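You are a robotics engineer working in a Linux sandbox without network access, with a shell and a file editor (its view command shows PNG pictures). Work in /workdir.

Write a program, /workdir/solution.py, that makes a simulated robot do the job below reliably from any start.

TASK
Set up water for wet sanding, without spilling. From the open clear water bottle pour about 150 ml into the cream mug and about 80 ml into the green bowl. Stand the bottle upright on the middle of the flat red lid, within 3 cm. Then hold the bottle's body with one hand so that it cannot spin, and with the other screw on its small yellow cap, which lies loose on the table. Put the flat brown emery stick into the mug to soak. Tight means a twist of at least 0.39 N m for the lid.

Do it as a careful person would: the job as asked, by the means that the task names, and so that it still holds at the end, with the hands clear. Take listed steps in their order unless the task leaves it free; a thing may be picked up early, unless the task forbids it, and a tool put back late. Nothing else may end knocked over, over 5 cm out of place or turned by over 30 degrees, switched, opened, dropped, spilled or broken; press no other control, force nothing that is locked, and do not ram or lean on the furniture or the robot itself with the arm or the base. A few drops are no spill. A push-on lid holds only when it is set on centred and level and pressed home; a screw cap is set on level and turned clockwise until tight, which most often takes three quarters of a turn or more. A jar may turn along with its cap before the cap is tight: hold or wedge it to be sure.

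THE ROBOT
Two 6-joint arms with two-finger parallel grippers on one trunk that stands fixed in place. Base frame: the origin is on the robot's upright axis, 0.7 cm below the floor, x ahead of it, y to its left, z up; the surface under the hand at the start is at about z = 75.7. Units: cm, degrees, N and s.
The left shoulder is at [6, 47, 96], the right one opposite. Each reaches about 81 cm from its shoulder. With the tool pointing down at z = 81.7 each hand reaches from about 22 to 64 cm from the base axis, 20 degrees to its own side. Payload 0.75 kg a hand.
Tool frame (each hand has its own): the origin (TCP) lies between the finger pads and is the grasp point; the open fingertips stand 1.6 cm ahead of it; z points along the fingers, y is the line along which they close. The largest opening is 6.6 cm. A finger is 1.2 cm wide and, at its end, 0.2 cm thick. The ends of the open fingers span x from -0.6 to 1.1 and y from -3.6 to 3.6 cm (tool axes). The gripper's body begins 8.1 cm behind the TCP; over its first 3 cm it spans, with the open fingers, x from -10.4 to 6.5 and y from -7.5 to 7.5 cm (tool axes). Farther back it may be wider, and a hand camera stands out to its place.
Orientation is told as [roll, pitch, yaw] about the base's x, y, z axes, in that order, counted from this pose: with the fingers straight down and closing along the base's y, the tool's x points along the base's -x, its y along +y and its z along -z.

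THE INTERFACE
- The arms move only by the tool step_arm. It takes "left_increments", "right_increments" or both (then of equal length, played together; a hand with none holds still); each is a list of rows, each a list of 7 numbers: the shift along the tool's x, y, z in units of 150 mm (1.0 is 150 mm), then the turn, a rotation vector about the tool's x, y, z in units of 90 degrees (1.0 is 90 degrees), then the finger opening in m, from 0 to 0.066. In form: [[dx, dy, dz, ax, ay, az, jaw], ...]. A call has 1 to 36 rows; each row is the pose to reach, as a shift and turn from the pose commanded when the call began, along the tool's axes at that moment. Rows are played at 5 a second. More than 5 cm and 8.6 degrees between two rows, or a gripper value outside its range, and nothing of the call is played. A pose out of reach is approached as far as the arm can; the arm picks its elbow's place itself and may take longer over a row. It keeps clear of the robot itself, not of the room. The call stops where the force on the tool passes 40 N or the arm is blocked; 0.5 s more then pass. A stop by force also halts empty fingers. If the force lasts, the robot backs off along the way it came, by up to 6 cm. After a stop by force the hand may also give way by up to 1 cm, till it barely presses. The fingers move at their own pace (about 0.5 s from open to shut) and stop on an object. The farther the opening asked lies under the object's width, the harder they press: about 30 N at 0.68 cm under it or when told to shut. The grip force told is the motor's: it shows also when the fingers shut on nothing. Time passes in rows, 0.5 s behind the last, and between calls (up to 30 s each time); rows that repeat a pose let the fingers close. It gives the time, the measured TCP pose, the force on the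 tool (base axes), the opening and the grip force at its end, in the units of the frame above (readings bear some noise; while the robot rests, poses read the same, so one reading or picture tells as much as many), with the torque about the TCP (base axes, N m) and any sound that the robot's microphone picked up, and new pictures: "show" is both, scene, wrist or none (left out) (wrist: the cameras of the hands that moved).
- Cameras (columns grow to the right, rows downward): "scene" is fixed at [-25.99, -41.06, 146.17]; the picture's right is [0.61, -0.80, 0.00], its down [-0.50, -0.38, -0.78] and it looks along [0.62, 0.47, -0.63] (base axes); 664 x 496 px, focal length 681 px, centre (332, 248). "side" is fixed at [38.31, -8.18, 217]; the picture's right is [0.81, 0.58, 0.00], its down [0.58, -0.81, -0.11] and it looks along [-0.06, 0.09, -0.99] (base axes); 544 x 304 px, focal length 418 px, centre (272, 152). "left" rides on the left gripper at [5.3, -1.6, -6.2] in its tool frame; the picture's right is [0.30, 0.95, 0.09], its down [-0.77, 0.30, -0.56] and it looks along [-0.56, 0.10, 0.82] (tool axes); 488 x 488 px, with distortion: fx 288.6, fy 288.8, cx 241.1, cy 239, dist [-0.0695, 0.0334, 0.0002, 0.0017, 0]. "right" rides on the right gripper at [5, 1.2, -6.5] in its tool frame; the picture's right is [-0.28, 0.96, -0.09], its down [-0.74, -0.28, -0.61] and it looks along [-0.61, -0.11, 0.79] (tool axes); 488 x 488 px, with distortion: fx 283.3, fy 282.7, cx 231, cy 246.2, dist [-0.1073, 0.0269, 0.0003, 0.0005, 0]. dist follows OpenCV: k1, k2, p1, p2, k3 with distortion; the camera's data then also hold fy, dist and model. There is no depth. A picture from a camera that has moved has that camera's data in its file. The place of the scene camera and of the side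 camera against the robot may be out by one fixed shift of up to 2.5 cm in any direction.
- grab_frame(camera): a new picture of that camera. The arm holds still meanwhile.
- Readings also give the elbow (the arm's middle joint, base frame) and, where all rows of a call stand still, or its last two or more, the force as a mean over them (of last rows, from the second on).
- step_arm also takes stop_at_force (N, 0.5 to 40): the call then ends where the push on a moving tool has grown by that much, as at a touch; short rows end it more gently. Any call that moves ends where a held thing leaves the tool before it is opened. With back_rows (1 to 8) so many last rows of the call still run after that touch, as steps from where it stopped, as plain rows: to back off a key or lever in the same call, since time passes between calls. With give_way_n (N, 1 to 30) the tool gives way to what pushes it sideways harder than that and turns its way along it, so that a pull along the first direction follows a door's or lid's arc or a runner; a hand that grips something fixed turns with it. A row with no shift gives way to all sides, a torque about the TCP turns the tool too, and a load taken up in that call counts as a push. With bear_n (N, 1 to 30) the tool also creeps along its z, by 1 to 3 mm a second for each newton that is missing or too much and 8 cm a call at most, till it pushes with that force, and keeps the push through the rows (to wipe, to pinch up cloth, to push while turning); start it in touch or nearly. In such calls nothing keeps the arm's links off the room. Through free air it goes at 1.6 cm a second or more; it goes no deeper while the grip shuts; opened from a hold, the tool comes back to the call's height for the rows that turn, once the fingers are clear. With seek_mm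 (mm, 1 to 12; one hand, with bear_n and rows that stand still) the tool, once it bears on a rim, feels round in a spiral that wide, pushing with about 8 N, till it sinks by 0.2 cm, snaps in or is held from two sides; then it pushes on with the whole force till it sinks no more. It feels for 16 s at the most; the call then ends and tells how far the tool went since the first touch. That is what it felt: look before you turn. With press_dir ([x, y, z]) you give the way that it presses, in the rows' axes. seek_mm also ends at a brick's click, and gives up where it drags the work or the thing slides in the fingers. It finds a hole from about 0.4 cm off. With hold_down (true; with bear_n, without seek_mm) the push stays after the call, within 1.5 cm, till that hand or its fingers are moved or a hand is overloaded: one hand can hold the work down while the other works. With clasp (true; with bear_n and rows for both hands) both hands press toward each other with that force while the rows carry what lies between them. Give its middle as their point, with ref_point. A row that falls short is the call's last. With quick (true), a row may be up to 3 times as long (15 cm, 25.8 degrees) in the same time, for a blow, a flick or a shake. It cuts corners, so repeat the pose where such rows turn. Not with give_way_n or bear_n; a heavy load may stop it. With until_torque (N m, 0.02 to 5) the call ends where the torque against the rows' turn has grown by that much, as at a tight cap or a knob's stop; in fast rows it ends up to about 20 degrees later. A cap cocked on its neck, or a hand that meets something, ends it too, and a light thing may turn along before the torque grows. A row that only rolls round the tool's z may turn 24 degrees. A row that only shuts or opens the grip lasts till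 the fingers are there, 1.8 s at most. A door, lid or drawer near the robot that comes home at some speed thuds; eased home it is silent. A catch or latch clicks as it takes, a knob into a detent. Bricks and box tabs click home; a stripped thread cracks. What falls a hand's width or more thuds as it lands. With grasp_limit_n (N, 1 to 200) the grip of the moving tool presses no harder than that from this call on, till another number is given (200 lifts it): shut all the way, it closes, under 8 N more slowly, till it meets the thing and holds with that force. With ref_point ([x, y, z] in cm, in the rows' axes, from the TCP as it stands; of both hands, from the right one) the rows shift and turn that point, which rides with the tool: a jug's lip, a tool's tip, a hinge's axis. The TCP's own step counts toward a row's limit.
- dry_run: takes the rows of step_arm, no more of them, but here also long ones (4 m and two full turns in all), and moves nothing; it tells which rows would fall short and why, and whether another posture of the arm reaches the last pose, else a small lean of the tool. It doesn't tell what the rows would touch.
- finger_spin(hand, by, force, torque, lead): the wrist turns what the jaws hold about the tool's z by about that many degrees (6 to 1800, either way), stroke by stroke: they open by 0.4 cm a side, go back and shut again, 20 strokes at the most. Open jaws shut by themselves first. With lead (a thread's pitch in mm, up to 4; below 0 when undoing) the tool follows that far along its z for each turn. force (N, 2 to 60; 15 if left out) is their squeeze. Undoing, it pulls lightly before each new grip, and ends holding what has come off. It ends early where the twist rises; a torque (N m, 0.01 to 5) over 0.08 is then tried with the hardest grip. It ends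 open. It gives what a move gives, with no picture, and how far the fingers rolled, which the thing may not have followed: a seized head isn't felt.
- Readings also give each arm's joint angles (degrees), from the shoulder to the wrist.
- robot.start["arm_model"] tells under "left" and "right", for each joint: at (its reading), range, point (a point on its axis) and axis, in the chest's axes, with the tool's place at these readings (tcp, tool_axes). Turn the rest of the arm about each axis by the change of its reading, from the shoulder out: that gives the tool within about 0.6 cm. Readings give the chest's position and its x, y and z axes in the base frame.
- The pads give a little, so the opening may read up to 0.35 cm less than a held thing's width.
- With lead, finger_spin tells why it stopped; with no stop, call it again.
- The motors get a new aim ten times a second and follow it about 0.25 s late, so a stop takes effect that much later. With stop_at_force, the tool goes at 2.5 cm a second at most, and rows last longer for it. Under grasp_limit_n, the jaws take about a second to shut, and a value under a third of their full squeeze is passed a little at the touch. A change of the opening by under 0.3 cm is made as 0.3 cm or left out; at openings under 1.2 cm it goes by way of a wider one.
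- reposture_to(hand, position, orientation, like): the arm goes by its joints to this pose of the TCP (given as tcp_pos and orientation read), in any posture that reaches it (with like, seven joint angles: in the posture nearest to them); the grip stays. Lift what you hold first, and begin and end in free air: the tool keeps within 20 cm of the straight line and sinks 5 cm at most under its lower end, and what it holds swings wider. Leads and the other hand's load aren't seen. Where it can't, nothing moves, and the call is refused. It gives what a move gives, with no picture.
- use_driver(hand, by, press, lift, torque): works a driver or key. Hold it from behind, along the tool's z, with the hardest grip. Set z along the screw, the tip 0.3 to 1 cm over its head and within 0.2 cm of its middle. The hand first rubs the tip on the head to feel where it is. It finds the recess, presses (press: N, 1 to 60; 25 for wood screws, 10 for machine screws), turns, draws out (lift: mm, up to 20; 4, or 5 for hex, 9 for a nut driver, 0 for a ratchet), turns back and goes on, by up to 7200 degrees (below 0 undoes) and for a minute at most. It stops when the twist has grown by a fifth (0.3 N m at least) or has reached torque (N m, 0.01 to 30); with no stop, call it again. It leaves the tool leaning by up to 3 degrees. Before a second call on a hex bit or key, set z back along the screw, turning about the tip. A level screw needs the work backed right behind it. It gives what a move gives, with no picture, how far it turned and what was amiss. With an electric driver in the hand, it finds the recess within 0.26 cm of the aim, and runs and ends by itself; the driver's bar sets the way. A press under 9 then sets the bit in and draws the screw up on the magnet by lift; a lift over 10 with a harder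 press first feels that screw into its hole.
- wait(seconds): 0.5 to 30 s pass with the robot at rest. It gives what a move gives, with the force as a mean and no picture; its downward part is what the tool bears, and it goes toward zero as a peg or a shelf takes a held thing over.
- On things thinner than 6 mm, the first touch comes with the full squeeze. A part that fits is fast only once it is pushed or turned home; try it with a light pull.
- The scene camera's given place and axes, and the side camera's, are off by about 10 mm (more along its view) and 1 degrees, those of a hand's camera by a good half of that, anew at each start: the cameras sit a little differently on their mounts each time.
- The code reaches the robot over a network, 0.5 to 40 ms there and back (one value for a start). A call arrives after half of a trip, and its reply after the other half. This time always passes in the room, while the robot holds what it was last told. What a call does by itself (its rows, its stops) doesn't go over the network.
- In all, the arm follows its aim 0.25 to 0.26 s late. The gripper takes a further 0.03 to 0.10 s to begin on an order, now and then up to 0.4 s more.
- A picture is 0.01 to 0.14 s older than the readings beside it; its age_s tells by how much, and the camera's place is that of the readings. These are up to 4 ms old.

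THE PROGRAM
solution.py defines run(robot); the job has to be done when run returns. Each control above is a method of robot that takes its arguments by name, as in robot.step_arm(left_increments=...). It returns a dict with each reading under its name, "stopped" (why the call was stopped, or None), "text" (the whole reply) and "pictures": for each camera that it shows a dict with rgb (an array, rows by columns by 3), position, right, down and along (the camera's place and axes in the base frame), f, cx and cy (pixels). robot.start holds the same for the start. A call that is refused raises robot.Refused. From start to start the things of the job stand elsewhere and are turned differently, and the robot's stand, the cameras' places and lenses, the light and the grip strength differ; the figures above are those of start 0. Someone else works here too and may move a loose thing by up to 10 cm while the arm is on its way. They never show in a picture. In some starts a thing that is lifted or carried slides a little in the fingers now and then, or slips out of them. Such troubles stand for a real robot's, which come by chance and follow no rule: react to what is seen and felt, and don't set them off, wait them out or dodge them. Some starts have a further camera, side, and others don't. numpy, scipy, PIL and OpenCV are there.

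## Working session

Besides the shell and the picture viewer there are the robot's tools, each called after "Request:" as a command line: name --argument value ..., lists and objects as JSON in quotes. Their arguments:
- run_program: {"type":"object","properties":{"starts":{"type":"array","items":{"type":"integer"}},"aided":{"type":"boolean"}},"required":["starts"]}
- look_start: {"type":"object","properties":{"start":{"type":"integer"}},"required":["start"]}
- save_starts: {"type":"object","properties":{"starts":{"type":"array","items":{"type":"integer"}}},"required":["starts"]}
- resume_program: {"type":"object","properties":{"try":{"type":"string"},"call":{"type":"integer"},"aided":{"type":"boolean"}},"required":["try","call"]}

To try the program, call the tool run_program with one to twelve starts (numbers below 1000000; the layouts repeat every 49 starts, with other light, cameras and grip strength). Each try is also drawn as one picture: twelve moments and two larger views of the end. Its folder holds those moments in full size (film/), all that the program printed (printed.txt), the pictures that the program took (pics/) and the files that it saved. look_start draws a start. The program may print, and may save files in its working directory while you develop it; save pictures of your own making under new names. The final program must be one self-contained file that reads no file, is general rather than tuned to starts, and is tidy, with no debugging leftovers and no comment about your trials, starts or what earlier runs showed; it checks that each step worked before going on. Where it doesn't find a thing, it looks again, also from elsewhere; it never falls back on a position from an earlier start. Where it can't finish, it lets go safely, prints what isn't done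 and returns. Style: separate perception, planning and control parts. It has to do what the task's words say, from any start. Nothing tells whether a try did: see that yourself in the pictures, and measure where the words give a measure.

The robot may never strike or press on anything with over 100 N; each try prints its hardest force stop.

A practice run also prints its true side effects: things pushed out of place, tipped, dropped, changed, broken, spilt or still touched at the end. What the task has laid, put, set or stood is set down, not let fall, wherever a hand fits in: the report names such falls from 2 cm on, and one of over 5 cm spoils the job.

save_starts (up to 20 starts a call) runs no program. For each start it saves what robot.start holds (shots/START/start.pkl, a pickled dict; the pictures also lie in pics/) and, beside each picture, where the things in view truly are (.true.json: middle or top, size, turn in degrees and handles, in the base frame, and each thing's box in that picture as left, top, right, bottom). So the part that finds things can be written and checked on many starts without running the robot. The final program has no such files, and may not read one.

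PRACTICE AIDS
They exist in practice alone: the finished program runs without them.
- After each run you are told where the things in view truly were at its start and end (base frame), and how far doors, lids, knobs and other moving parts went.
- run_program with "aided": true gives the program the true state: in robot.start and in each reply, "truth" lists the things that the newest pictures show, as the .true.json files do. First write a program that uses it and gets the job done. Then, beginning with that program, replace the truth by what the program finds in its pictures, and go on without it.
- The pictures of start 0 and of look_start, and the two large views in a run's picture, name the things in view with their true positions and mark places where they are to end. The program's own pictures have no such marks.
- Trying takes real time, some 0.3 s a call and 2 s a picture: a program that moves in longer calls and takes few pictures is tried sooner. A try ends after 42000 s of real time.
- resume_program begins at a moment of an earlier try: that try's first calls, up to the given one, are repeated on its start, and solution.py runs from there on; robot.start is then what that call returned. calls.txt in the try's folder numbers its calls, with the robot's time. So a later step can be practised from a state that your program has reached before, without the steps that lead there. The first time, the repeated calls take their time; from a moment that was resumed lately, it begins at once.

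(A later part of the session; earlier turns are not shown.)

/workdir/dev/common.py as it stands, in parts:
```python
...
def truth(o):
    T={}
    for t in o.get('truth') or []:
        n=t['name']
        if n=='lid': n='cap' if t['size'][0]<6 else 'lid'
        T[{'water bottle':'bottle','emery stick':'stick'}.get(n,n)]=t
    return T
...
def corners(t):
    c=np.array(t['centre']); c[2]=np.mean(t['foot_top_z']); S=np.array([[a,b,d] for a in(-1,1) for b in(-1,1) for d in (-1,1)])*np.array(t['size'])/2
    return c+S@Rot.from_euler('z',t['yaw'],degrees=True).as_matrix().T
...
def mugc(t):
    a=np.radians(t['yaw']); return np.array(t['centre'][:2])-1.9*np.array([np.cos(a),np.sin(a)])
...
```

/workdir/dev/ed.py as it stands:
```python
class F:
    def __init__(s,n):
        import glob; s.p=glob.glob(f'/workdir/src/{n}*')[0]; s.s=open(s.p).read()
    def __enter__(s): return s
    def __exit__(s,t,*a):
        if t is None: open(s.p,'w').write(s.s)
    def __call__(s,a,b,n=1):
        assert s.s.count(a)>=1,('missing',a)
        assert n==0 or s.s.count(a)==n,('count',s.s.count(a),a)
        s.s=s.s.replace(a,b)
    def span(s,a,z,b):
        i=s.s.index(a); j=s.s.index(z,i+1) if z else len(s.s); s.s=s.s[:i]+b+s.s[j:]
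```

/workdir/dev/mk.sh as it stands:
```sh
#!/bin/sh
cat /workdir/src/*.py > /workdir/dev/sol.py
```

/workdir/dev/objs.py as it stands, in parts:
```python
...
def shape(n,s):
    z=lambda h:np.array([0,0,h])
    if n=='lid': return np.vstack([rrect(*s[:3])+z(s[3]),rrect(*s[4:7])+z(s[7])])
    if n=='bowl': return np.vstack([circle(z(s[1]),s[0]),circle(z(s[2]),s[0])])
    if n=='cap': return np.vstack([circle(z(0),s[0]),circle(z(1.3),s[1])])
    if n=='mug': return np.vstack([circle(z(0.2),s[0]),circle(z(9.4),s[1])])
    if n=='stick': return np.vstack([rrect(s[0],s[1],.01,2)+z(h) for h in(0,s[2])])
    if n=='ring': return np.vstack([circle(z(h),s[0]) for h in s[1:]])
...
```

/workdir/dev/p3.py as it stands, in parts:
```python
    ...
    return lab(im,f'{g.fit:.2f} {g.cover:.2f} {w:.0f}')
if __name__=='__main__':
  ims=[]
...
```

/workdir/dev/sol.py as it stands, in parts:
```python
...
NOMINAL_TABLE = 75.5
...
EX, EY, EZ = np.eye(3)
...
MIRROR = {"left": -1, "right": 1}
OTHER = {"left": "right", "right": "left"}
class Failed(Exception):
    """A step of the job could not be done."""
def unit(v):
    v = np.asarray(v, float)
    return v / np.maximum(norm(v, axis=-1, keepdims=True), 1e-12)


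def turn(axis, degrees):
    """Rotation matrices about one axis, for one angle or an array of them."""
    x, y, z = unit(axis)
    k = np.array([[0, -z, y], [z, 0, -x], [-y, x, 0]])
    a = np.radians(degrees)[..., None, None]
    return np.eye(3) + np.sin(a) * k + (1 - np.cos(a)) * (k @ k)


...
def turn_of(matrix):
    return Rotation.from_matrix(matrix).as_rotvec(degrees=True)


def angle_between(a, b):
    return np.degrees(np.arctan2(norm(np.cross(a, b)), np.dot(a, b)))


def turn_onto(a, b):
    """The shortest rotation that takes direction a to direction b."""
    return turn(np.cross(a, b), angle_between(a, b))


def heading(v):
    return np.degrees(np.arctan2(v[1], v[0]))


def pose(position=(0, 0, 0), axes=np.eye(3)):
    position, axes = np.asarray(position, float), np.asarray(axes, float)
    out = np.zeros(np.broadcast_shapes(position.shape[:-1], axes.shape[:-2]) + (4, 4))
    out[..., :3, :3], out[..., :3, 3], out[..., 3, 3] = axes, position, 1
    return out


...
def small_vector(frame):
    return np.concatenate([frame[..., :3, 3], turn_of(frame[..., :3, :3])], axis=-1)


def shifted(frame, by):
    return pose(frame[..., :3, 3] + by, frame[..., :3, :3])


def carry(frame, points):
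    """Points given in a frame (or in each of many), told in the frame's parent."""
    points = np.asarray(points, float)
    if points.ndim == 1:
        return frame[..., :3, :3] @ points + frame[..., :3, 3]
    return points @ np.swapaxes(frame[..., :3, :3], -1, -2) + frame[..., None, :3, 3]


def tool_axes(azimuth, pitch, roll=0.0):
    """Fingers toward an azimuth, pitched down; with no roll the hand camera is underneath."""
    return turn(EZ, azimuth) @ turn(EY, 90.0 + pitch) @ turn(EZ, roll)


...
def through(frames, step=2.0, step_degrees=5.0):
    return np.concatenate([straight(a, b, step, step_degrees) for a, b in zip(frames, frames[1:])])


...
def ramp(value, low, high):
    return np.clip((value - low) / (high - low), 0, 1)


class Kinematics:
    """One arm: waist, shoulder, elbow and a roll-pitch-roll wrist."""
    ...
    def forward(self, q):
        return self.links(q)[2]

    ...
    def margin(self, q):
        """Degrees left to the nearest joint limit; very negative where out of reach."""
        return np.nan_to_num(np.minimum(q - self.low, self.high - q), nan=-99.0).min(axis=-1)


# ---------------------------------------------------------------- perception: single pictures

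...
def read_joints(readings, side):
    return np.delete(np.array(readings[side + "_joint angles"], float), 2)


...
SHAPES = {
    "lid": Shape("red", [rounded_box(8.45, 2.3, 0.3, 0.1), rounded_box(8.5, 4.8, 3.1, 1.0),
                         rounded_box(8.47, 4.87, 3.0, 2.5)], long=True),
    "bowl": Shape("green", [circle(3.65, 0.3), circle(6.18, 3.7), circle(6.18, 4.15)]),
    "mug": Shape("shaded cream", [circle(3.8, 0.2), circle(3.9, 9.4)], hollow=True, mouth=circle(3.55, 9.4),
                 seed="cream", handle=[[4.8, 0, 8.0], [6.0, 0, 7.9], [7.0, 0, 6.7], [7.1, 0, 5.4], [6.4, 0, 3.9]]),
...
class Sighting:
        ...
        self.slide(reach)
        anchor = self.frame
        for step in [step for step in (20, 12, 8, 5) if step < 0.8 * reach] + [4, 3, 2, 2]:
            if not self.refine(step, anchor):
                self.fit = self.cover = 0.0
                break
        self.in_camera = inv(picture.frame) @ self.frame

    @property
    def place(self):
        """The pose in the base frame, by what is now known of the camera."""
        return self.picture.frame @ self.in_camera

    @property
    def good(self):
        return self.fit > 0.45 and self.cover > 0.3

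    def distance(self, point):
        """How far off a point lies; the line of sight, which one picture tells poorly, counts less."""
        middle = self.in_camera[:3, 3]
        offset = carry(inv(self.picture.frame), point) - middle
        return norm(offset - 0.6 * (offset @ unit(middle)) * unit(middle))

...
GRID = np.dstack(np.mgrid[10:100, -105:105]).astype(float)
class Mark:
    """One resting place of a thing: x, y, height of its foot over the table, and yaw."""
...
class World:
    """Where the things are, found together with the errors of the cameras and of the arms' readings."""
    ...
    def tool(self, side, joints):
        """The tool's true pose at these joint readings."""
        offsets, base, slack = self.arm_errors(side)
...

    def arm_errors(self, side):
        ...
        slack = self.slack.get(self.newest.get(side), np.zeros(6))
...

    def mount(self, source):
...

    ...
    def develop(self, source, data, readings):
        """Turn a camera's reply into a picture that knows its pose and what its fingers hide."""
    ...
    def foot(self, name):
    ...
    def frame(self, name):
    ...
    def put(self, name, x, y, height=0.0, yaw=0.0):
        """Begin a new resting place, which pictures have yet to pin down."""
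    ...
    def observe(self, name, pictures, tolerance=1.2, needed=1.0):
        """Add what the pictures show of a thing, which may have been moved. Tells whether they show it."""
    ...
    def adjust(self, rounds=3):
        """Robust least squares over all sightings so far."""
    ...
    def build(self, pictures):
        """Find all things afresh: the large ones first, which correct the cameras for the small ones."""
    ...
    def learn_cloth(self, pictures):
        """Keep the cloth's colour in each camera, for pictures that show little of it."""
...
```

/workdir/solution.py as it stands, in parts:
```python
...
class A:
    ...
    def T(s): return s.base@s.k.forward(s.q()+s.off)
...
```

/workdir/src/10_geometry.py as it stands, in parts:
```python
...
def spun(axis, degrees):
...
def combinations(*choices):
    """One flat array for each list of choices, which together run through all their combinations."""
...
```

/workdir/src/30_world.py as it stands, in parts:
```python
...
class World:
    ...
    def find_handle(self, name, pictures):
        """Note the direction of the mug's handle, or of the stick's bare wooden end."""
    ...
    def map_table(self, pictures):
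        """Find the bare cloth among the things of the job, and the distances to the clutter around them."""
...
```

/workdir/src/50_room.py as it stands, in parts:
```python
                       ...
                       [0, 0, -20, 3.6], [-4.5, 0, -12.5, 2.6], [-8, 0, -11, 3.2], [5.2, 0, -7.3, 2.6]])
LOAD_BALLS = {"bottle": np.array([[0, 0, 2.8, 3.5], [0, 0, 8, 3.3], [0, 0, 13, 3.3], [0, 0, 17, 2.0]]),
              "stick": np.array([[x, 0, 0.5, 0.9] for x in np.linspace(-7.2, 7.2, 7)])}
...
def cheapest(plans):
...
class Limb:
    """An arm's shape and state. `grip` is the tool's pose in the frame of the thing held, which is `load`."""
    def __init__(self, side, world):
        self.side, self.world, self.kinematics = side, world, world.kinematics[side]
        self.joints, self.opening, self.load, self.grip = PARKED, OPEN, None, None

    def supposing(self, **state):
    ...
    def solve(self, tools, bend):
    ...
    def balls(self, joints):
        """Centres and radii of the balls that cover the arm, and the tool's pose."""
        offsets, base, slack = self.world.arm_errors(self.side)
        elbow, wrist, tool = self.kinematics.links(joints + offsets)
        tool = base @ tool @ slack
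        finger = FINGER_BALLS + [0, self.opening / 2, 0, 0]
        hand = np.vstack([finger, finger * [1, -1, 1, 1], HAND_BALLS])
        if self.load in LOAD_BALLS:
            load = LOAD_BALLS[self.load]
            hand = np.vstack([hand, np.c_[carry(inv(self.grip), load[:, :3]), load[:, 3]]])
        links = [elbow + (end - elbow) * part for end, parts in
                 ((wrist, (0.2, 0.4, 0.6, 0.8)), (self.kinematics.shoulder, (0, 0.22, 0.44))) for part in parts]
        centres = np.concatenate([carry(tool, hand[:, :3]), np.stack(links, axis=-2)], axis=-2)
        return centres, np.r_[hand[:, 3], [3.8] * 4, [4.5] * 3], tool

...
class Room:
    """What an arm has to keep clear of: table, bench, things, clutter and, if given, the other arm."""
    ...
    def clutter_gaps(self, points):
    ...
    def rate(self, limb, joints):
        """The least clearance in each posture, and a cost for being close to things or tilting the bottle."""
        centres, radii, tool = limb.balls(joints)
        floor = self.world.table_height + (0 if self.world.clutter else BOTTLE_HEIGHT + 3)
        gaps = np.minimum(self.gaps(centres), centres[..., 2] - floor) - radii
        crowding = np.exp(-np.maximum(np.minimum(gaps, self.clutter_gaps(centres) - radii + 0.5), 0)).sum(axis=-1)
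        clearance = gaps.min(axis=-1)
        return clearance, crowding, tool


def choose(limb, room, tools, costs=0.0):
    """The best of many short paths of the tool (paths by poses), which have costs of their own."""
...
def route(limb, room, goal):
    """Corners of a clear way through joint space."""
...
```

```bash
cd /workdir/dev && python3 - <<'E'
from ed import F
with F('50') as f:
    f('''        self.joints, self.opening, self.load, self.grip = PARKED, OPEN, None, None
''','''        self.joints, self.opening = PARKED, OPEN
        self.hold(None, None)

    def hold(self, name, grip):
        self.load, self.grip, self.cargo = name, grip, NO_BALLS
        if name in LOAD_BALLS:
            self.cargo = np.c_[carry(inv(grip), LOAD_BALLS[name][:, :3]), LOAD_BALLS[name][:, 3]]
        return self
''')
    f('''        hand = np.vstack([finger, finger * [1, -1, 1, 1], HAND_BALLS])
        if self.load in LOAD_BALLS:
            load = LOAD_BALLS[self.load]
            hand = np.vstack([hand, np.c_[carry(inv(self.grip), load[:, :3]), load[:, 3]]])
''','''        hand = np.vstack([finger, finger * [1, -1, 1, 1], HAND_BALLS, self.cargo])
''')
    f('LOAD_BALLS = {','NO_BALLS = np.zeros((0, 4))\nLOAD_BALLS = {')
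    f('''    @property
    def bend''','''    @property
    def held(self):
        """The frame at the foot of the thing held."""
        return self.tool @ inv(self.grip)

    @property
    def bend''')
    f('''"""The least clearance in each posture, and a cost for being close to things or tilting the bottle."""''','''"""For each posture: the least clearance, a cost for being close to things, and the tool's pose."""''')
    f('''        clearance = gaps.min(axis=-1)
        return clearance, crowding, tool''','''        return gaps.min(axis=-1), crowding, tool''')
open('/workdir/src/60_moves.py','w').write('''# ---------------------------------------------------------------- planning: grasps, views and the moves of each step

def pinch(along, pitch, roll):
    """A grip by the fingertips, whose lowest corner stays just over the table."""
    axes = tool_axes(180, pitch, roll)
    height = 0.2 + 0.55 * np.sin(np.radians(pitch)) + 0.7 * abs(np.cos(np.radians(pitch)))
    return pose([along, 0, height] - 1.1 * axes[:, 2], axes)


GRIPS = {"bottle": [pose(10 * EZ, tool_axes(0, pitch)) for pitch in (15, 24)],
         "cap": [pinch(0, 90, 0)] + [pinch(0, pitch, roll) for pitch in (70, 52) for roll in (0, 180)],
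         "stick": [pinch(6, pitch, roll) for pitch in (52, 70, 90, 110) for roll in (0, 180)]}
STEADYING_GRIP = pose(9 * EZ, tool_axes(0, 14))
WIDTHS = {"bottle": 5.8, "cap": 2.9, "stick": 1.7}
OPENINGS = {"bottle": OPEN, "cap": 4.6, "stick": 3.6}
YAWS = np.arange(0, 360, 10)
EASY = 22.0

# The lip's way as the bottle tips: tilt, distance short of the vessel's middle, height over the table.
LIP_WAYS = {"mug": np.array([[55, 3.5, 16.0], [64, 1.2, 13.2], [72, 0.5, 12.3], [82, 0.5, 11.6], [95, 0.5, 11.4]]),
            "bowl": np.array([[60, 4.0, 14.5], [70, 2.5, 11.0], [80, 1.5, 8.2], [88, 1.5, 7.6], [98, 1.5, 7.4]])}


def way_to_grip(name, grip):
    """Three poses of the tool in the thing's frame: to look from, to go in from, and the grip itself.

    The open fingers barely span the bottle, so they come down over its shoulder, which centres it.
    """
    if name == "bottle":
        return shifted(grip, [[-6, 0, 17 - grip[2, 3]], [0, 0, 17 - grip[2, 3]], [0, 0, 0]])
    return grip @ pose(np.outer([-9, -3, 0], EZ))


def plan_approach(limb, name, grip, stands, costs=0.0, other=None):
    """How the hand gets to a thing in a grip, or away from it, at the best of some stands."""
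    yaws = np.zeros(1) if SHAPES[name].long else YAWS
    tools = (stands[:, None] @ spun(EZ, yaws)).reshape(-1, 1, 4, 4) @ way_to_grip(name, grip)
    room = Room(limb.world, [name] + ["bottle"] * int(stands[0, 2, 3] > limb.world.table_height + 10), other)
    costs = np.repeat(np.broadcast_to(costs, len(stands)), len(yaws))
    return choose(limb.supposing(opening=OPENINGS[name], cargo=NO_BALLS), room, tools, costs)


def after_grasp(limb, name, grip, joints):
    return limb.supposing(joints=joints, opening=WIDTHS[name]).hold(name, grip)


def plan_grasp(limb, name, use):
    """The approach that best serves a use of the thing; the plan's index tells its grip."""
    plans = []
    for index, grip in enumerate(GRIPS[name]):
        plan = plan_approach(limb, name, grip, limb.world.stand(name)[None])
        if plan.side:
            cost = plan.cost + use(after_grasp(limb, name, grip, plan.joints[0])).cost
            plans.append(plan._replace(cost=cost, index=index))
    return cheapest([Plan()] + plans)


def use_costs(limb, name, use):
    """What a use of a thing would cost this arm in each of the grips."""
    return np.array([use(after_grasp(limb, name, grip, PARKED * [1, 1, 1, 1, -1, 1])).cost for grip in GRIPS[name]])


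def free_stands(world, name, count=10):
    """Stands on bare cloth for a thing, as near to both shoulders as can be."""
    room = Room(world, [name])
    yaws = np.arange(0, 360, 45) if SHAPES[name].long else np.zeros(1)
    stands = pose(world.free_spots[:, None], turn(EZ, yaws))
    length = BLOCKS[name][0] * np.outer(np.linspace(-1, 1, 9), EX)
    points = carry(stands, length)
    gaps = np.minimum(room.gaps(points), room.clutter_gaps(points)).min(axis=2) - sum(BLOCKS[name][1:3])
    reach = np.max([norm(world.free_spots - arm.shoulder, axis=1) for arm in world.kinematics.values()], axis=0)
    chosen = []
    for i in np.argsort(reach - 2 * np.minimum(gaps.max(axis=1), 4)):
        if gaps[i].max() > 2 and all(norm(world.free_spots[i] - world.free_spots[k]) > 4.5 for k in chosen):
            chosen.append(i)
    return stands[chosen[:count]][gaps[chosen[:count]] > 2]


def relay(taker, name, use):
    """A use for whoever has the thing: to set it down where the taker can pick it up for the real use."""
    taker = taker.supposing().hold(None, None)
    later, stands = use_costs(taker, name, use), free_stands(taker.world, name)
    best = [i for i in np.argsort(later)[:3] if later[i] < np.inf]
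    if not best or not len(stands):
        return lambda limb: Plan()
    costs = [min(later[i] + plan_approach(taker, name, GRIPS[name][i], stand[None]).cost for i in best)
             for stand in stands]
    return lambda limb: plan_approach(limb, name, limb.grip, stands, costs)


def plan_view(limb, target, distances, elevations, other=None, subject=None, unlike=()):
    """A posture in which the hand camera sees a point, different from some earlier postures."""
    world = limb.world
    distance, azimuth, elevation, roll = combinations(distances, YAWS[::2], elevations, YAWS[::4])
    axes = tool_axes(azimuth, elevation, roll)
    aim = [0.55 * MIRROR[limb.side], -0.55, 1] if limb.load == "bottle" else [0, -0.3, 1]
    eyes = pose(target - axes[..., 2] * distance[:, None], axes)
    tools = eyes @ inv(world.mount(limb.side) @ pose(axes=turn_onto(EZ, aim)))
    sight = np.linspace(eyes[:, :3, 3], target + EZ, 14, axis=1)[:, 1:]
    carried = [arm.load for arm in (limb, other) if arm]
    costs = 15 * ramp(Room(world, carried + [subject], other).gaps(sight).min(axis=1), 2.5, 0) * bool(subject)
    costs = costs + 0.15 * (distance - distances[0]) + 0.1 * np.abs(elevation - elevations[0])
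    for joints in unlike:
        apart = small_vector(inv(world.tool(limb.side, joints)) @ tools)
        costs = costs + 6 * np.exp(-norm(apart[:, :3], axis=1) / 15) + 6 * np.exp(-norm(apart[:, 3:], axis=1) / 50)
    if limb.load == "bottle":
        costs = np.where((tools @ inv(limb.grip))[:, 2, 2] > 0.55, costs, np.inf)
    return choose(limb, Room(world, carried, other), tools[:, None], costs)


def tipped_bottle(world, vessel, toward, spin, tilts):
    """Frames of the bottle as it tips toward an azimuth over a vessel; `spin` turns it about its own axis."""
    way = LIP_WAYS[vessel]
    short, height = (np.interp(tilts, way[:, 0], way[:, k]) for k in (1, 2))
    lips = pose(np.stack([-short, 0 * short, height], axis=-1), turn(EY, tilts))
    return (pose(world.foot(vessel), turn(EZ, toward)) @ lips
            @ pose([-LIP_RADIUS, 0, -BOTTLE_HEIGHT], turn(EZ, spin)))


POUR_CHOICES = combinations(YAWS, [spin for spin in range(-110, 111, 10) if abs(spin) > 20])


def plan_pour(vessel, limb):
    toward, spin = POUR_CHOICES
    tools = tipped_bottle(limb.world, vessel, toward[:, None], spin[:, None], LIP_WAYS[vessel][:, 0]) @ limb.grip
    return choose(limb, Room(limb.world, ["bottle"]), tools, 2 * ramp(abs(spin), 80, 30))


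def plan_standing(limb):
    """The bottle goes on the lid's middle, a little toward the nearer arm if that is far off."""
    lid = limb.world.stand("lid")
    near = min((carry(inv(lid), arm.shoulder) * [1, 1, 0] for arm in limb.world.kinematics.values()), key=norm)
    stand = lid @ pose(unit(near) * [1.5, 0.5, 0] * ramp(norm(near), 48, 52) + LID_HEIGHT * EZ)
    return plan_approach(limb, "bottle", limb.grip, stand[None])


def plan_capping(limb, other=None):
    return plan_approach(limb, "cap", limb.grip, pose(limb.world.foot("bottle") + CAP_SEAT * EZ)[None], other=other)


def plan_soaking(limb):
    """The stick goes into the mug with its abrasive end first, leaning nearly as it will rest."""
    yaw, lean = combinations(YAWS, [-26, -20, -14, 14, 20, 26])
    ends = np.array([[0.3, 0, 13.0], [0.6, 0, 7.0], [1.8, 0, 1.5]]) * np.c_[np.sign(lean), lean * 0, lean**0][:, None]
    sticks = pose(ends, turn(EY, -90 - lean)[:, None]) @ pose([8, 0, -0.5])
    tools = pose(limb.world.foot("mug"), turn(EZ, yaw))[:, None] @ sticks @ limb.grip
    bare = limb.supposing(opening=OPENINGS["stick"], cargo=NO_BALLS)
    return choose(bare, Room(limb.world, ["stick"]), tools, 0.15 * abs(abs(lean) - 23))


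''')
open('/workdir/src/70_arm.py','w').write('''# ---------------------------------------------------------------- control: one arm

class Stopped(Failed):
    """A move ended early."""


class Link:
    """The robot, with its newest readings."""

    def __init__(self, robot):
        self.robot, self.readings = robot, robot.start

    def call(self, name, **arguments):
        try:
            reply = getattr(self.robot, name)(**arguments)
        except self.robot.Refused as refusal:
            raise Failed(f"the robot refused {name}: {refusal}")
        if "left_tcp_pos" in reply:
            self.readings = reply
        return reply


class Arm(Limb):
    """Moves an arm, making up for the friction and the sag of its soft joints."""

    FRICTION = np.array([0.07, 1.0, 0.28, 0.0, 0.1, 0.1])
    LEARNING = np.array([1, 1, 1, 0.6, 0.6, 0.6])

    def __init__(self, side, world, link):
        super().__init__(side, world)
        self.link, self.other = link, None
        self.sag = np.array([0, -0.7, -0.2, 0, 0, 0.0])
        self.read()
        self.jaw = min(self.opening, OPEN)
        self.command = self.aim = self.joints + self.sag

    def read(self):
        self.joints, self.opening = read_joints(self.link.readings, self.side), self.reading("opening")

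    def reading(self, name):
        return self.link.readings[f"{self.side}_{name}"]

    def call(self, name, **arguments):
        reply = self.link.call(name, **arguments)
        self.read()
        self.other.read()
        if "commanded pose is now the measured" in reply["text"]:
            self.command = self.aim = self.joints
        return reply

    def step(self, moves, **options):
        """Play rows, given as shifts and turns from the commanded pose."""
        rows = np.c_[moves / np.repeat([15, 90], 3), np.full(len(moves), self.jaw / 100)]
        return self.call("step_arm", **{self.side + "_increments": rows.round(6).tolist()}, **options)

    def play(self, path, learn=True):
        """Go through joint readings, one to a row."""
        commands = [self.command]
        for wanted in path + self.sag:
            moving = np.abs(wanted - self.aim) > 0.04
            command = np.where(moving, wanted + np.sign(wanted - self.aim) * self.FRICTION, commands[-1])
            self.aim = np.where(moving, wanted, self.aim)
            rows = int(self.efforts(np.array([commands[-1], command]), 4.7, 8.2)[0]) + 1
            commands += list(np.linspace(commands[-1], command, rows + 1)[1:])
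        commands = commands[1:] + commands[-1:]
        for part in np.array_split(commands, -(-len(commands) // 36)):
            moves = small_vector(inv(self.kinematics.forward(self.command)) @ self.kinematics.forward(part))
            self.command = part[-1]
            stopped = self.step(moves)["stopped"]
            if stopped:
                self.command = self.aim = self.joints
                raise Stopped(stopped)
        if learn:
            self.sag = np.clip(self.sag + self.LEARNING * (self.aim - self.joints - self.sag), -4, 2)

    def efforts(self, path, shift, spin):
        """How many rows each piece of a joint path takes, at so many cm and degrees to the row."""
        tools = self.kinematics.forward(path)
        moves = small_vector(inv(tools[:-1]) @ tools[1:])
        swings = np.abs(np.diff(path, axis=0)).max(axis=1)
        return np.max([norm(moves[:, :3], axis=1) / shift, norm(moves[:, 3:], axis=1) / spin, swings / 12], axis=0)

    def glide(self, corners, pace, learn=True):
        """Go through the corners of a joint path at `pace` cm a row, starting and ending gently."""
        path = np.vstack([np.linspace(a, b, 12) for a, b in zip(corners, corners[1:])])
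        done = np.r_[0, np.cumsum(self.efforts(path, pace, min(3 * pace, 7)))]
        rows = np.arange(int(done[-1]) + 3)
        speeds = np.minimum(np.minimum(rows, rows[::-1]) + 1, 3)
        times = np.cumsum(speeds) / speeds.sum() * done[-1]
        self.play(np.stack([np.interp(times, done, angles) for angles in path.T], axis=1), learn)

    def follow(self, tools):
        """Joint readings for poses of the tool, in the arm's present posture."""
        path = self.solve(tools, self.bend)
        if self.kinematics.margin(path).min() < 0 or np.abs(np.diff(path, axis=0, prepend=[self.joints])).max() > 60:
            raise Failed(f"a move is out of the {self.side} arm's reach")
        return path

    def line(self, *tools, pace=1.5, learn=True):
        self.glide(self.follow(through([self.tool, self.tool, *tools], 1.0, 3.0)), pace, learn)

    def settle(self, tool, within=0.12):
        for _ in range(3):
            if norm(self.tool[:3, 3] - tool[:3, 3]) > within:
                self.line(tool)

    def travel(self, goal):
        """Go to a posture by a clear way."""
        for attempt in range(4):
            if np.abs(self.joints - goal).max() < (6 if attempt else 1):
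                return
            corners = route(self, Room(self.world, [self.load, self.other.load], self.other), goal)
            try:
                self.glide(corners, (2.0 if self.load else 3.2) / (1 + attempt))
            except Stopped:
                if self.load and not self.grips_something():
                    raise
        if np.abs(self.joints - goal).max() > 6:
            raise Failed(f"the {self.side} arm is held up on its way")

    def park(self):
        if np.abs(self.joints - PARKED)[:3].max() > 4:
            self.travel(np.r_[PARKED[:3], np.clip(self.joints[3:], [-170, -40, -170], [170, 40, 170])])

    def set_jaw(self, opening, rows=3, **options):
        self.jaw = opening
        self.step(np.zeros((rows, 6)), **options)

    def grips_something(self):
        return abs(self.opening - WIDTHS[self.load]) < 0.9


''')
open('/workdir/src/80_job.py','w').write('''# ---------------------------------------------------------------- control: looking and handling

SQUEEZES = {"bottle": 22, "cap": 15, "stick": 20}


class Worker:
    """Both arms and all cameras: finds things, picks them up and sets them down."""

    def __init__(self, robot):
        self.link = Link(robot)
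        self.world = World(robot.start, {side: Kinematics(side, robot.start) for side in MIRROR})
        self.arms = {side: Arm(side, self.world, self.link) for side in MIRROR}
        for side, arm in self.arms.items():
            arm.other = self.arms[OTHER[side]]
        self.fixed = [source for source in robot.start["pictures"] if source not in MIRROR]

    def pictures(self, *sources):
        for picture in self.world.slack:
            picture.tints.clear()
        replies = [(source, self.link.call("grab_frame", camera=source)) for source in sources]
        return [self.world.develop(source, reply["pictures"][source], self.link.readings) for source, reply in replies]

    def survey(self):
        """Look over the table from above with both hands until every thing is found."""
        world, start = self.world, self.link.readings
        pictures = [world.develop(source, data, start) for source, data in start["pictures"].items()]
        world.build(pictures)
        for spread in (10, 25, 45):
            middle = np.median([world.foot(name) for name in world.places] or [[38, 0, NOMINAL_TABLE]], axis=0)
            for arm in self.arms.values():
                arm.other.park()
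                seen_from = []
                for across in np.linspace(spread, -spread, 5):
                    plan = plan_view(arm, middle + across * EY, (42, 52, 65), (60, 72, 48, 38), arm.other, None, seen_from)
                    if plan.side:
                        arm.travel(plan.joints[0])
                        seen_from.append(arm.joints)
                        pictures += self.pictures(arm.side)
            arm.park()
            pictures += self.pictures(*self.fixed)
            world.build(pictures)
            if len(world.places) == len(SHAPES):
                break
        else:
            raise Failed("not found: " + ", ".join(set(SHAPES) - set(world.places)))
        for name in ("mug", "stick"):
            world.find_handle(name, pictures)
        world.learn_cloth(pictures)
        world.map_table(pictures)

    def glance(self, arm, name, fixed=True):
        """Update the world by new pictures. Tells whether this hand's camera shows the thing."""
        world = self.world
        pictures = self.pictures(arm.side, *(self.fixed if fixed else ()))
        world.put(name, *world.places[name].where)
        shown = False
        for thing in set(SHAPES) - {arm.load, arm.other.load}:
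            before = world.places[thing]
            found = world.observe(thing, pictures, needed=0.6, within=14)
            shown |= thing == name and any(sighting.picture is pictures[0] for sighting in found)
            if world.places[thing] is not before and thing in world.handles:
                world.find_handle(thing, pictures)
        world.adjust()
        return shown

    def find(self, name):
        """Look for a thing around its last place, from ever farther off."""
        world, pictures, seen_from = self.world, [], []
        for distance in (28, 32, 40, 50, 55, 60):
            plan = cheapest(plan_view(arm, world.frame(name)[:3, 3], (distance, distance + 10), (65, 80, 50), arm.other,
                                      name, [q for side, q in seen_from if side == arm.side])
                            for arm in self.arms.values() if not arm.load)
            if plan.side:
                self.arms[plan.side].travel(plan.joints[0])
                seen_from.append((plan.side, plan.joints[0]))
                pictures += self.pictures(plan.side, *self.fixed)
                found = world.observe(name, pictures, needed=0.7, within=distance / 2)
                if any(sighting.picture.source in MIRROR for sighting in found):
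                    world.adjust()
                    if name in world.handles:
                        world.find_handle(name, pictures)
                    return
        raise Failed(f"the {name} is not to be seen")

    def reach(self, arm, name, grip, plan):
        """Bring the open fingers round a thing, guided by the hand camera. Tells whether it was still there."""
        world, planned = self.world, self.world.stand(name)
        if abs(arm.opening - OPENINGS[name]) > 0.3:
            arm.set_jaw(OPENINGS[name], 1)
        arm.travel(plan.joints[0])
        way = inv(planned) @ plan.tools
        for stage in (0, 1):
            if not self.glance(arm, name, fixed=stage == 0) or norm((world.stand(name) @ way)[2, :3] - plan.tools[2, :3]) > 2:
                arm.line(plan.tools[0])
                return False
            arm.line(world.stand(name) @ way[1], pace=1.0)
        arm.settle(world.stand(name) @ way[1])
        arm.line(world.stand(name) @ way[2], pace=0.5)
        arm.settle(world.stand(name) @ way[2], 0.2)
        return True

    def grasp(self, arm, name):
        arm.set_jaw(0, 5, grasp_limit_n=SQUEEZES[name])
        grip = inv(self.world.stand(name)) @ arm.tool
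        if not SHAPES[name].long:
            grip = spun(EZ, 90 - heading(grip[:3, 1])) @ grip
        arm.hold(name, shifted(grip, -grip[1, 3] * EY))

    def let_go(self, arm):
        """Open the fingers and draw back the way they came."""
        name, stand, grip = arm.load, arm.held, arm.grip
        arm.set_jaw(OPENINGS[name])
        arm.hold(None, None)
        look, near, _ = stand @ way_to_grip(name, grip)
        arm.line(near, pace=0.6)
        arm.line(look)

    def pick_up(self, name, plan):
        arm = self.arms[plan.side]
        if not arm.other.load:
            arm.other.park()
        if not self.reach(arm, name, GRIPS[name][plan.index], plan):
            self.find(name)
            return
        self.grasp(arm, name)
        if arm.grips_something():
            arm.line(shifted(arm.tool, 7 * EZ), pace=1.0)
        if not arm.grips_something():
            self.let_go(arm)
            self.find(name)

    def lower(self, arm, plan):
        """Set the thing held on its stand."""
        stand = plan.tools[2] @ inv(arm.grip)
        if not arm.other.load:
            arm.other.park()
        arm.travel(plan.joints[1])
        arm.line(shifted(plan.tools[2], 1.2 * EZ), pace=1.0)
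        arm.settle(shifted(plan.tools[2], 1.2 * EZ), 0.2)
        arm.line(shifted(plan.tools[2], -(0.8 if arm.load == "bottle" else 0.15) * EZ), pace=0.25)
        height = stand[2, 3] - self.world.table_height
        self.world.put(arm.load, *arm.held[:2, 3], height * (height > 1), heading(stand[:3, 0]))
        if arm.load in self.world.handles:
            self.world.handles[arm.load] = heading(stand[:3, 0])

    def take(self, name, use):
        """Get a thing into a hand that can make this use of it, by way of the other hand if need be."""
        for _ in range(8):
            holder = next((arm for arm in self.arms.values() if arm.load == name), None)
            if holder:
                direct = use(holder)
                plan = Plan()
                if direct.cost > min(use_costs(holder.other, name, use)) + 5 or not direct.side:
                    plan = relay(holder.other, name, use)(holder)
                if plan.side:
                    self.lower(holder, plan)
                    self.let_go(holder)
                elif direct.side:
                    return holder, direct
                else:
                    break
            else:
                free = [arm for arm in self.arms.values() if not arm.load]
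                plan = cheapest(plan_grasp(arm, name, use) for arm in free)
                if not plan.side:
                    plan = cheapest(plan_grasp(arm, name, relay(arm.other, name, use)) for arm in free)
                if not plan.side:
                    break
                self.pick_up(name, plan)
        raise Failed(f"the {name} could not be taken in a way that serves")


''')
open('/workdir/src/90_steps.py','w').write('''# ---------------------------------------------------------------- control: the steps of the job

class Job(Worker):
    pass
''')
open('/workdir/dev/harness.py','w').write('''

# ================================================================ DEV HARNESS
import pickle,time,traceback,functools
np.set_printoptions(suppress=True,precision=2,linewidth=200)
class Spy:
    def __init__(s,robot):
        s.r=robot; s.start=robot.start; s.Refused=robot.Refused; s.log=[('start',{},robot.start)]; s.truth={}; s.stack=[]; s.upd(robot.start); s.clock=0; s.notes=[]
    def upd(s,o):
        s.clock=o.get('clock',getattr(s,'__dict__').get('clock',0))
        for t in o.get('truth') or []:
            n=t['name']
            if n=='lid': n='cap' if t['size'][0]<6 else 'lid'
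            n={'water bottle':'bottle','emery stick':'stick'}.get(n,n)
            if n=='bowl' and n in s.truth and norm(np.subtract(t['centre'],s.truth[n]['centre']))>11: continue
            s.truth[n]=t
    def __getattr__(s,name):
        def f(**k):
            t=time.time(); o=getattr(s.r,name)(**k); s.log.append((name,dict(k,tag='/'.join(s.stack),real=time.time()-t),o)); s.upd(o)
            if o.get('stopped'): say('STOP',o['stopped'][:200])
            ex=[l for l in o.get('text','').split('\\n') if not l.startswith(('left_','right_','clock','chest','stopped','left joints','right joints','stops so far')) and l.strip()]
            if name!='grab_frame' and ex and not all(l.startswith(('played','all ','waited')) for l in ex): say('TEXT',name,ex)
            return o
        return f
def say(*a): print(f'[{len(SPY.log)-1} t={SPY.clock:.0f}]'+' '*len(SPY.stack),*a)
def true_foot(n):
    t=SPY.truth.get(n)
    if not t: return np.full(3,np.nan)
    c=np.array([*t['centre'][:2],t['foot_top_z'][0]])
    return c-1.9*turn(EZ,t['yaw'])@EX if n=='mug' else c
def short(v):
    if isinstance(v,Plan): return f'Plan({v.cost:.1f} {v.side} #{v.index} {v.joints[-1].round() if v.side else ""})'
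    if isinstance(v,Limb): return v.side
    if isinstance(v,(str,int,bool,np.bool_)) or v is None: return str(v)
    if isinstance(v,float): return f'{v:.2f}'
    if isinstance(v,tuple): return '('+','.join(map(short,v))+')'
    if isinstance(v,np.ndarray): return str(v[:3,3].round(1) if v.shape==(4,4) else v.round(1) if v.size<7 else '#')
    return '.'
def trace(cls,name,after=None,before=True):
    g=getattr(cls,name,None)
    if g is None: return
    @functools.wraps(g)
    def f(self,*a,**k):
        d=f"{getattr(self,'side','')[:1]} {name}({', '.join(map(short,a))})"
        if before: say(d)
        SPY.stack.append(name+''.join(':'+x for x in a if isinstance(x,str))); t=time.process_time()
        try: r=g(self,*a,**k)
        except Exception as e:
            SPY.stack.pop(); say(d,'RAISED',repr(e)[:150]); raise
        SPY.stack.pop(); t=time.process_time()-t
        if after or r is not None: say(d,'->',short(r),after(self,*a) if after else '',f'cpu {t:.1f}' if t>1 else '')
        return r
    setattr(cls,name,f)
def arm_state(a): return f"q={a.joints.round()} sag={a.sag.round(1)} F={a.reading('wrist_force')} jaw={a.opening} {a.reading('finger_force')}"
def world_state(j,*a):
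    W=j.world; new=list(W.newest.values()); out=[]
    for n in W.places:
        s=''.join(f'{s.picture.source[:2]}{s.cover*10:.0f}' for s in W.places[n].sightings if s.picture in new)
        out.append(f"{n} {(W.foot(n)-true_foot(n) if SPY.truth else W.foot(n)).round(1)} {s}")
    SPY.notes.append((len(SPY.log)-1,dict(errors=W.errors.copy(),table=W.table_height,places={n:m.where.copy() for n,m in W.places.items()},frames={k:p.frame.copy() for k,p in W.newest.items()},cloths=dict(W.cloths),mounts={k:W.mount(k) for k in W.mounts},grips={k:(a.load,a.grip) for k,a in j.arms.items()},tools={k:a.tool for k,a in j.arms.items()},handles=dict(W.handles))))
    if a and isinstance(a[0],Limb): out.append(f'slack {small_vector(W.arm_errors(a[0].side)[2])}')
    return '; '.join(out)
trace(Arm,'travel',lambda s,g:f'dq={(s.joints-g).round(1)} '+arm_state(s),False)
trace(Arm,'line',lambda s,*T:f'err={s.tool[:3,3]-T[-1][:3,3]} {turn_of(s.tool[:3,:3]@T[-1][:3,:3].T).round(1)} '+arm_state(s),False)
trace(Arm,'set_jaw',lambda s,*T:arm_state(s),False)
for n_ in ('survey','glance','find'): trace(Worker,n_,world_state,n_!='glance')
for n_ in ('reach','let_go','pick_up','lower','take'): trace(Worker,n_)
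trace(Worker,'grasp',lambda s,a,n:f'grip {a.grip[:3,3]}',False)
def dump():
    pickle.dump(SPY.log,open('log.pkl','wb')); pickle.dump(SPY.notes,open('notes.pkl','wb'))
def save_world(j,name):
    W=copy.copy(j.world); W.marks=[]; W.fingers=[]; W.slack={}; W.newest={}; W.places={n:Mark(n,m.where) for n,m in W.places.items()}
    pickle.dump({k:v for k,v in vars(W).items() if k not in('kinematics','places')}|{'places':{n:m.where for n,m in W.places.items()}},open(name,'wb'))
real_run=globals().get('run')
def main(robot): real_run(robot)
def run(robot):
    global SPY
    SPY=Spy(robot); t=time.time()
    try: main(SPY)
    except Exception: print(traceback.format_exc())
    dump(); print('REAL',round(time.time()-t),'CPU',round(time.process_time()),'SIM',SPY.clock); print(' '*1500)
''')
open('/workdir/dev/f1.py','w').write('''
def main(robot):
    j=Job(robot); j.survey(); W=j.world; save_world(j,'world.pkl'); say(W.errors.round(1),W.handles)
    for v in PORTIONS:
        arm,plan=j.take('bottle',partial(plan_pour,v))
        j.pictures(arm.side)
        arm.other.park(); arm.travel(plan.joints[0]); say('pour',[c[plan.index] for c in POUR_CHOICES],plan.joints.round())
        arm.settle(plan.tools[0])
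        view=plan_view(arm.other,W.foot(v)+EZ*BLOCKS[v][3],(22,28,36),(60,70,50),arm.other,v); say(short(view))
        if view.side: arm.other.travel(view.joints[0]); j.glance(arm.other,v)
        j.glance(arm,v)
        say('held',carry(arm.held,[0,0,10.65]),angle_between(arm.held[:3,2],EZ),SPY.truth.get('bottle'))
    arm,plan=j.take('bottle',plan_standing)
    j.lower(arm,plan); j.pictures(arm.side,'scene'); say('held',carry(arm.held,[0,0,10.65]),angle_between(arm.held[:3,2],EZ),SPY.truth.get('bottle'),SPY.truth.get('lid'))
    j.let_go(arm); j.glance(arm,'bottle')
    arm,plan=j.take('stick',plan_soaking); j.pictures(arm.side)
    arm.other.park(); arm.travel(plan.joints[0]); j.glance(arm,'mug'); say(SPY.truth.get('stick'),carry(arm.held,[0,0,.5]))
    arm.line(plan.tools[0]); arm.line(*plan.tools[1:],pace=.8); j.pictures(arm.side,'scene'); say(SPY.truth.get('stick'))
    j.let_go(arm); j.pictures(arm.side,'scene'); say(SPY.truth.get('stick'))
    arm,plan=j.take('cap',plan_capping); j.pictures(arm.side)
    arm.other.park(); arm.travel(plan.joints[0]); j.glance(arm,'bottle')
    plan=plan_capping(arm); arm.line(plan.tools[1]); j.glance(arm,'bottle'); say(SPY.truth.get('cap'),arm.held[:3,3],SPY.truth.get('bottle'))
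''')
open('/workdir/dev/mk.sh','w').write('''#!/bin/sh
cat /workdir/src/*.py > /workdir/dev/sol.py
[ -n "$1" ] && cat /workdir/dev/sol.py /workdir/dev/harness.py /workdir/dev/$1.py > /workdir/solution.py
exit 0
''')
E
./mk.sh f1
cat > q1.py <<'E'
# offline planning over all layouts from truth
import sys,time,warnings; warnings.simplefilter('ignore')
from common import load,mugc
from sol import *
def truth_world(s):
    st,tr,ot=load(s); W=World(st,{h:Kinematics(h,st) for h in MIRROR})
    P=[W.develop(c,d,st) for c,d in st['pictures'].items()]
    W.table[:]=tr['bottle']['foot_top_z'][0]
    for n,t in tr.items():
        c=mugc(t) if n=='mug' else t['centre'][:2]; W.put(n,*c,0,t['yaw'])
    W.handles={'mug':tr['mug']['yaw'],'stick':tr['stick']['yaw']+180}
    W.map_table(P); W.clutter=[(np.full(GRID.shape[:2],50.),1.)]
    cells=np.dstack([GRID, np.full(GRID.shape[:2], W.table_height)]); among=np.zeros(GRID.shape[:2],np.uint8)
    cv2.fillConvexPoly(among,cv2.convexHull(np.array([(W.foot(n)[:2]-GRID[0,0])[::-1] for n in W.places],np.int32)),1); W.free_spots=cells[ndimage.distance_transform_edt(1-among)<3]
    return W
def take(W,A,name,use,log):
    for _ in range(4):
        h=next((a for a in A.values() if a.load==name),None)
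        if h:
            o=A[OTHER[h.side]]; d=use(h); p=Plan()
            if d.cost>min(use_costs(o,name,use))+5 or not d.side: p=relay(o,name,use)(h)
            if p.side:
                S=p.tools[2]@inv(h.grip); W.put(name,*S[:2,3],0,heading(S[:3,0])); h.hold(None,None); log.append('>')
                if name in W.handles: W.handles[name]=heading(S[:3,0])
            elif d.side: log.append(f'={h.side[0].upper()}{d.cost:.0f}e{d.joints[:,2].min():.0f} '); return h,d
            else: break
        else:
            p=cheapest(plan_grasp(a,name,use) for a in A.values())
            if not p.side: p=cheapest(plan_grasp(a,name,relay(A[OTHER[a.side]],name,use)) for a in A.values())
            if not p.side: break
            a=A[p.side]; a.joints=p.joints[0]; a.opening=WIDTHS[name]; a.hold(name,GRIPS[name][p.index]); log.append(f'{p.side[0]}{p.index}:{p.cost:.0f}')
    log.append('=FAIL '); return None,None
if __name__=='__main__':
  for s in eval(sys.argv[1]):
    W=truth_world(s); A={h:Limb(h,W) for h in MIRROR}; log=[]; t=time.time()
    for v in PORTIONS:
        log.append(v+' '); h,p=take(W,A,'bottle',partial(plan_pour,v),log)
        if h: log.append(f's{POUR_CHOICES[1][p.index]} ')
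    log.append('lid '); h,p=take(W,A,'bottle',plan_standing,log)
    if h: W.put('bottle',*(p.tools[2]@inv(h.grip))[:2,3],2.5)
    for a in A.values(): a.hold(None,None)
    if 'cap' in W.places: log.append('cap '); take(W,A,'cap',plan_capping,log); del W.places['cap']
    for a in A.values(): a.hold(None,None)
    log.append('spin '+' '.join(f"{plan_capping(after_grasp(a,'cap',GRIPS['cap'][0],PARKED)).cost:.0f}/{plan_approach(A[OTHER[a.side]],'bottle',STEADYING_GRIP,W.stand('bottle')[None]).cost:.0f}" for a in A.values()))
    log.append(' stick '); take(W,A,'stick',plan_soaking,log)
    print(s,''.join(log),f'{time.time()-t:.0f}s',flush=True)
E
timeout 550 python3 q1.py 'range(49)'
```

```text
0 mug l0:2=L2e89 s-80 bowl >r1:2=R2e83 s-70 lid =R0e135 cap l4:5=L0e67 spin inf/0 0/1 stick r3:11=R3e63  0s
1 mug r0:3=R2e79 s-80 bowl =R2e79 s-70 lid =R0e111 cap l4:8=L0e78 spin inf/0 2/1 stick r7:14>l3:5=L1e96  1s
2 mug l0:2=L2e139 s-80 bowl >r1:2=R2e91 s-70 lid =R0e131 cap l3:5=L0e75 spin inf/0 3/0 stick r3:11=R5e55  0s
3 mug r0:2=R2e74 s-80 bowl =R2e96 s-70 lid =R0e133 cap l1:10=L2e54 spin inf/0 3/1 stick r6:7=R2e70  0s
4 mug l0:2=L2e133 s80 bowl =L5e59 s80 lid =L0e115 cap l4:5=L0e79 spin inf/1 inf/1 stick =FAIL  0s
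5 mug l0:2=L2e79 s80 bowl >r1:2=R2e75 s-70 lid =R0e117 cap l3:7=L3e51 spin inf/0 5/0 stick r0:9=R5e52  0s
6 mug l0:2=L2e73 s-80 bowl =L6e55 s80 lid =L0e104 cap l3:5=L0e72 spin inf/1 1/0 stick r3:6=R1e77  0s
7 mug l1:3=L2e114 s80 bowl =L2e75 s70 lid =L1e75 cap l3:5=L0e77 spin inf/1 inf/0 stick r1:7=R2e68  0s
8 mug l0:3=L3e102 s-60 bowl >r0:2=R2e86 s-70 lid =R0e121 cap l3:5=L0e76 spin inf/0 6/0 stick r3:6=R1e74  0s
9 mug l1:2=L2e94 s-80 bowl =L4e59 s70 lid =L1e115 cap l1:5=L1e65 spin inf/1 inf/0 stick =FAIL  0s
10 mug l0:3=L2e133 s80 bowl =L2e82 s70 lid =L0e91 cap l2:5=L0e79 spin 3/inf inf/0 stick l6:9=L1e81  0s
11 mug l0:3=L3e100 s-60 bowl =L2e78 s70 lid =L0e83 cap =FAIL spin inf/1 inf/0 stick r2:9=R3e73  0s
12 mug r0:4=R3e84 s-90 bowl =R3e109 s-70 lid =R0e91 spin inf/0 1/inf stick r2:5=R1e71  0s
13 mug l0:2=L2e136 s80 bowl >r1:2=R2e117 s-70 lid =R0e128 cap l4:5=L0e81 spin inf/1 5/1 stick r0:11=R5e51  0s
14 mug l1:3=L2e113 s80 bowl =L2e84 s70 lid =L1e75 cap l0:28>l2:4=L0e74 spin inf/1 inf/1 stick r6:13=R7e49  1s
15 mug r0:3=R2e76 s-80 bowl =R2e120 s-70 lid =R0e132 cap l0:24>l4:6=L0e72 spin inf/1 6/1 stick r6:7=R2e72  1s
16 mug l1:3=L2e97 s80 bowl =L2e72 s70 lid =L0e74 cap l2:5=L0e69 spin inf/1 inf/0 stick =FAIL  0s
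17 mug l0:2=L2e107 s-80 bowl =L2e70 s70 lid =L0e125 cap l4:5=L0e87 spin inf/1 inf/1 stick =FAIL  0s
18 mug l1:2=L2e91 s-80 bowl =L3e68 s70 lid =L0e112 cap l4:5=L0e74 spin inf/0 inf/1 stick r1:6=R2e69  0s
19 mug l0:2=L2e103 s80 bowl =L2e84 s70 lid =L0e99 cap l1:8=L0e73 spin inf/3 inf/0 stick l4:7=L1e107  0s
20 mug l0:3=L2e107 s80 bowl =L2e73 s70 lid =L1e74 cap l3:5=L0e75 spin inf/1 2/0 stick r7:22>l2:5=L1e103  1s
21 mug l0:2=L2e75 s80 bowl =L3e68 s70 lid =L0e109 cap l3:5=L0e79 spin inf/1 inf/0 stick =FAIL  0s
22 mug l0:2=L2e120 s80 bowl =L2e84 s70 lid =L0e104 cap l3:6=L0e73 spin inf/0 inf/0 stick r5:19=R10e37  0s
23 mug r0:2=R2e89 s-80 bowl =R2e109 s-70 lid =R0e131 cap l1:15=L2e51 spin inf/0 2/1 stick r4:8=R2e72  0s
24 mug l1:3=L2e104 s-80 bowl =L4e61 s70 lid =L1e111 cap l4:5=L0e77 spin inf/1 4/1 stick =FAIL  1s
25 mug l0:2=L2e137 s-80 bowl =L2e78 s70 lid =L0e78 cap l4:5=L0e75 spin inf/1 2/1 stick r7:22>l3:9=L1e81  1s
26 mug l1:2=L2e85 s80 bowl =L5e59 s70 lid =L0e82 cap l4:5=L0e78 spin inf/1 1/1 stick =FAIL  1s
27 mug r0:3=R3e68 s-80 bowl =R2e80 s-70 lid =R0e120 cap r1:6=R0e73 spin inf/0 inf/0 stick r2:7=R1e88  0s
28 mug l0:2=L2e139 s80 bowl >r1:2=R2e126 s-70 lid =R1e136 cap l3:6=L1e65 spin inf/1 1/0 stick r1:6=R1e82  0s
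29 mug r0:3=R2e79 s-80 bowl =R2e101 s-70 lid =R0e130 cap l0:24>l1:9=L2e55 spin inf/0 3/1 stick r1:6=R1e74  1s
30 mug r0:3=R2e92 s-80 bowl =R2e117 s-70 lid =R0e132 cap l4:10=L0e74 spin inf/1 1/1 stick r6:7=R2e72  0s
31 mug l0:2=L2e81 s80 bowl =L5e57 s70 lid =L0e93 cap l1:9=L3e48 spin inf/1 6/0 stick r6:8=R3e58  0s
32 mug l1:3=L2e82 s-80 bowl =L2e70 s70 lid =L1e81 cap l3:5=L0e75 spin inf/1 5/0 stick r7:22>l2:9=L1e82  1s
33 mug l1:3=L2e135 s80 bowl =L4e61 s70 lid =L1e76 cap l1:10=L2e52 spin inf/1 2/1 stick r6:11=R3e61  0s
34 mug r0:3=R2e78 s-80 bowl =R2e79 s-70 lid =R0e123 cap l3:7=L0e73 spin inf/0 4/0 stick r3:7=R1e74  0s
35 mug l0:3=L2e113 s80 bowl =L4e59 s70 lid =L1e80 cap l3:5=L0e74 spin inf/1 1/0 stick r1:6=R1e72  0s
36 mug r0:3=R2e74 s-80 bowl =R2e81 s-70 lid =R0e117 cap l1:8=L1e61 spin inf/0 inf/1 stick r3:6=R2e73  0s
37 mug r0:3=R2e85 s-80 bowl =R2e131 s-70 lid =R1e107 cap l1:10=L3e49 spin inf/1 1/0 stick r1:6=R2e76  0s
38 mug l0:2=L2e123 s80 bowl =L2e99 s70 lid =L0e85 cap l2:5=L0e86 spin 0/8 inf/0 stick l2:5=L1e102  0s
39 mug l1:3=L2e132 s80 bowl =L5e57 s70 lid =L0e110 cap l3:6=L0e78 spin inf/1 inf/0 stick r2:9=R3e67  0s
40 mug l1:3=L2e112 s80 bowl >r1:2=R2e80 s-70 lid =R0e105 cap l3:5=L0e74 spin inf/0 1/0 stick r3:8=R2e77  0s
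41 mug l0:2=L2e134 s80 bowl =L2e78 s70 lid =L0e117 cap l4:5=L0e76 spin inf/1 6/1 stick =FAIL  0s
42 mug l1:2=L2e83 s80 bowl >r0:2=R2e114 s-70 lid =R0e132 cap l1:8=L2e54 spin inf/0 4/0 stick r1:6=R2e94  0s
43 mug l0:2=L2e133 s-80 bowl >r1:2=R2e78 s-70 lid =R0e128 cap l4:5=L0e73 spin inf/0 2/1 stick r6:18>l2:6=L1e77  1s
44 mug l1:3=L2e135 s80 bowl >r0:2=R2e107 s-70 lid =R0e132 cap l3:5=L0e69 spin inf/0 2/0 stick r4:13=R8e59  1s
45 mug r0:3=R2e81 s-80 bowl =R2e89 s-70 lid =R0e101 cap l1:9=L1e61 spin inf/0 3/0 stick r5:8=R3e63  0s
46 mug l1:2=L2e94 s80 bowl >r1:2=R2e84 s-70 lid =R0e124 cap l3:5=L0e76 spin inf/0 5/0 stick =FAIL  1s
47 mug l0:2=L2e134 s80 bowl =L2e83 s70 lid =L0e113 cap l4:5=L0e78 spin inf/1 4/1 stick r2:26>l6:7=L1e94  1s
48 mug l0:2=L2e136 s80 bowl =L6e54 s80 lid =L0e105 cap l3:5=L0e73 spin inf/1 2/0 stick r3:9=R2e78  0s
```

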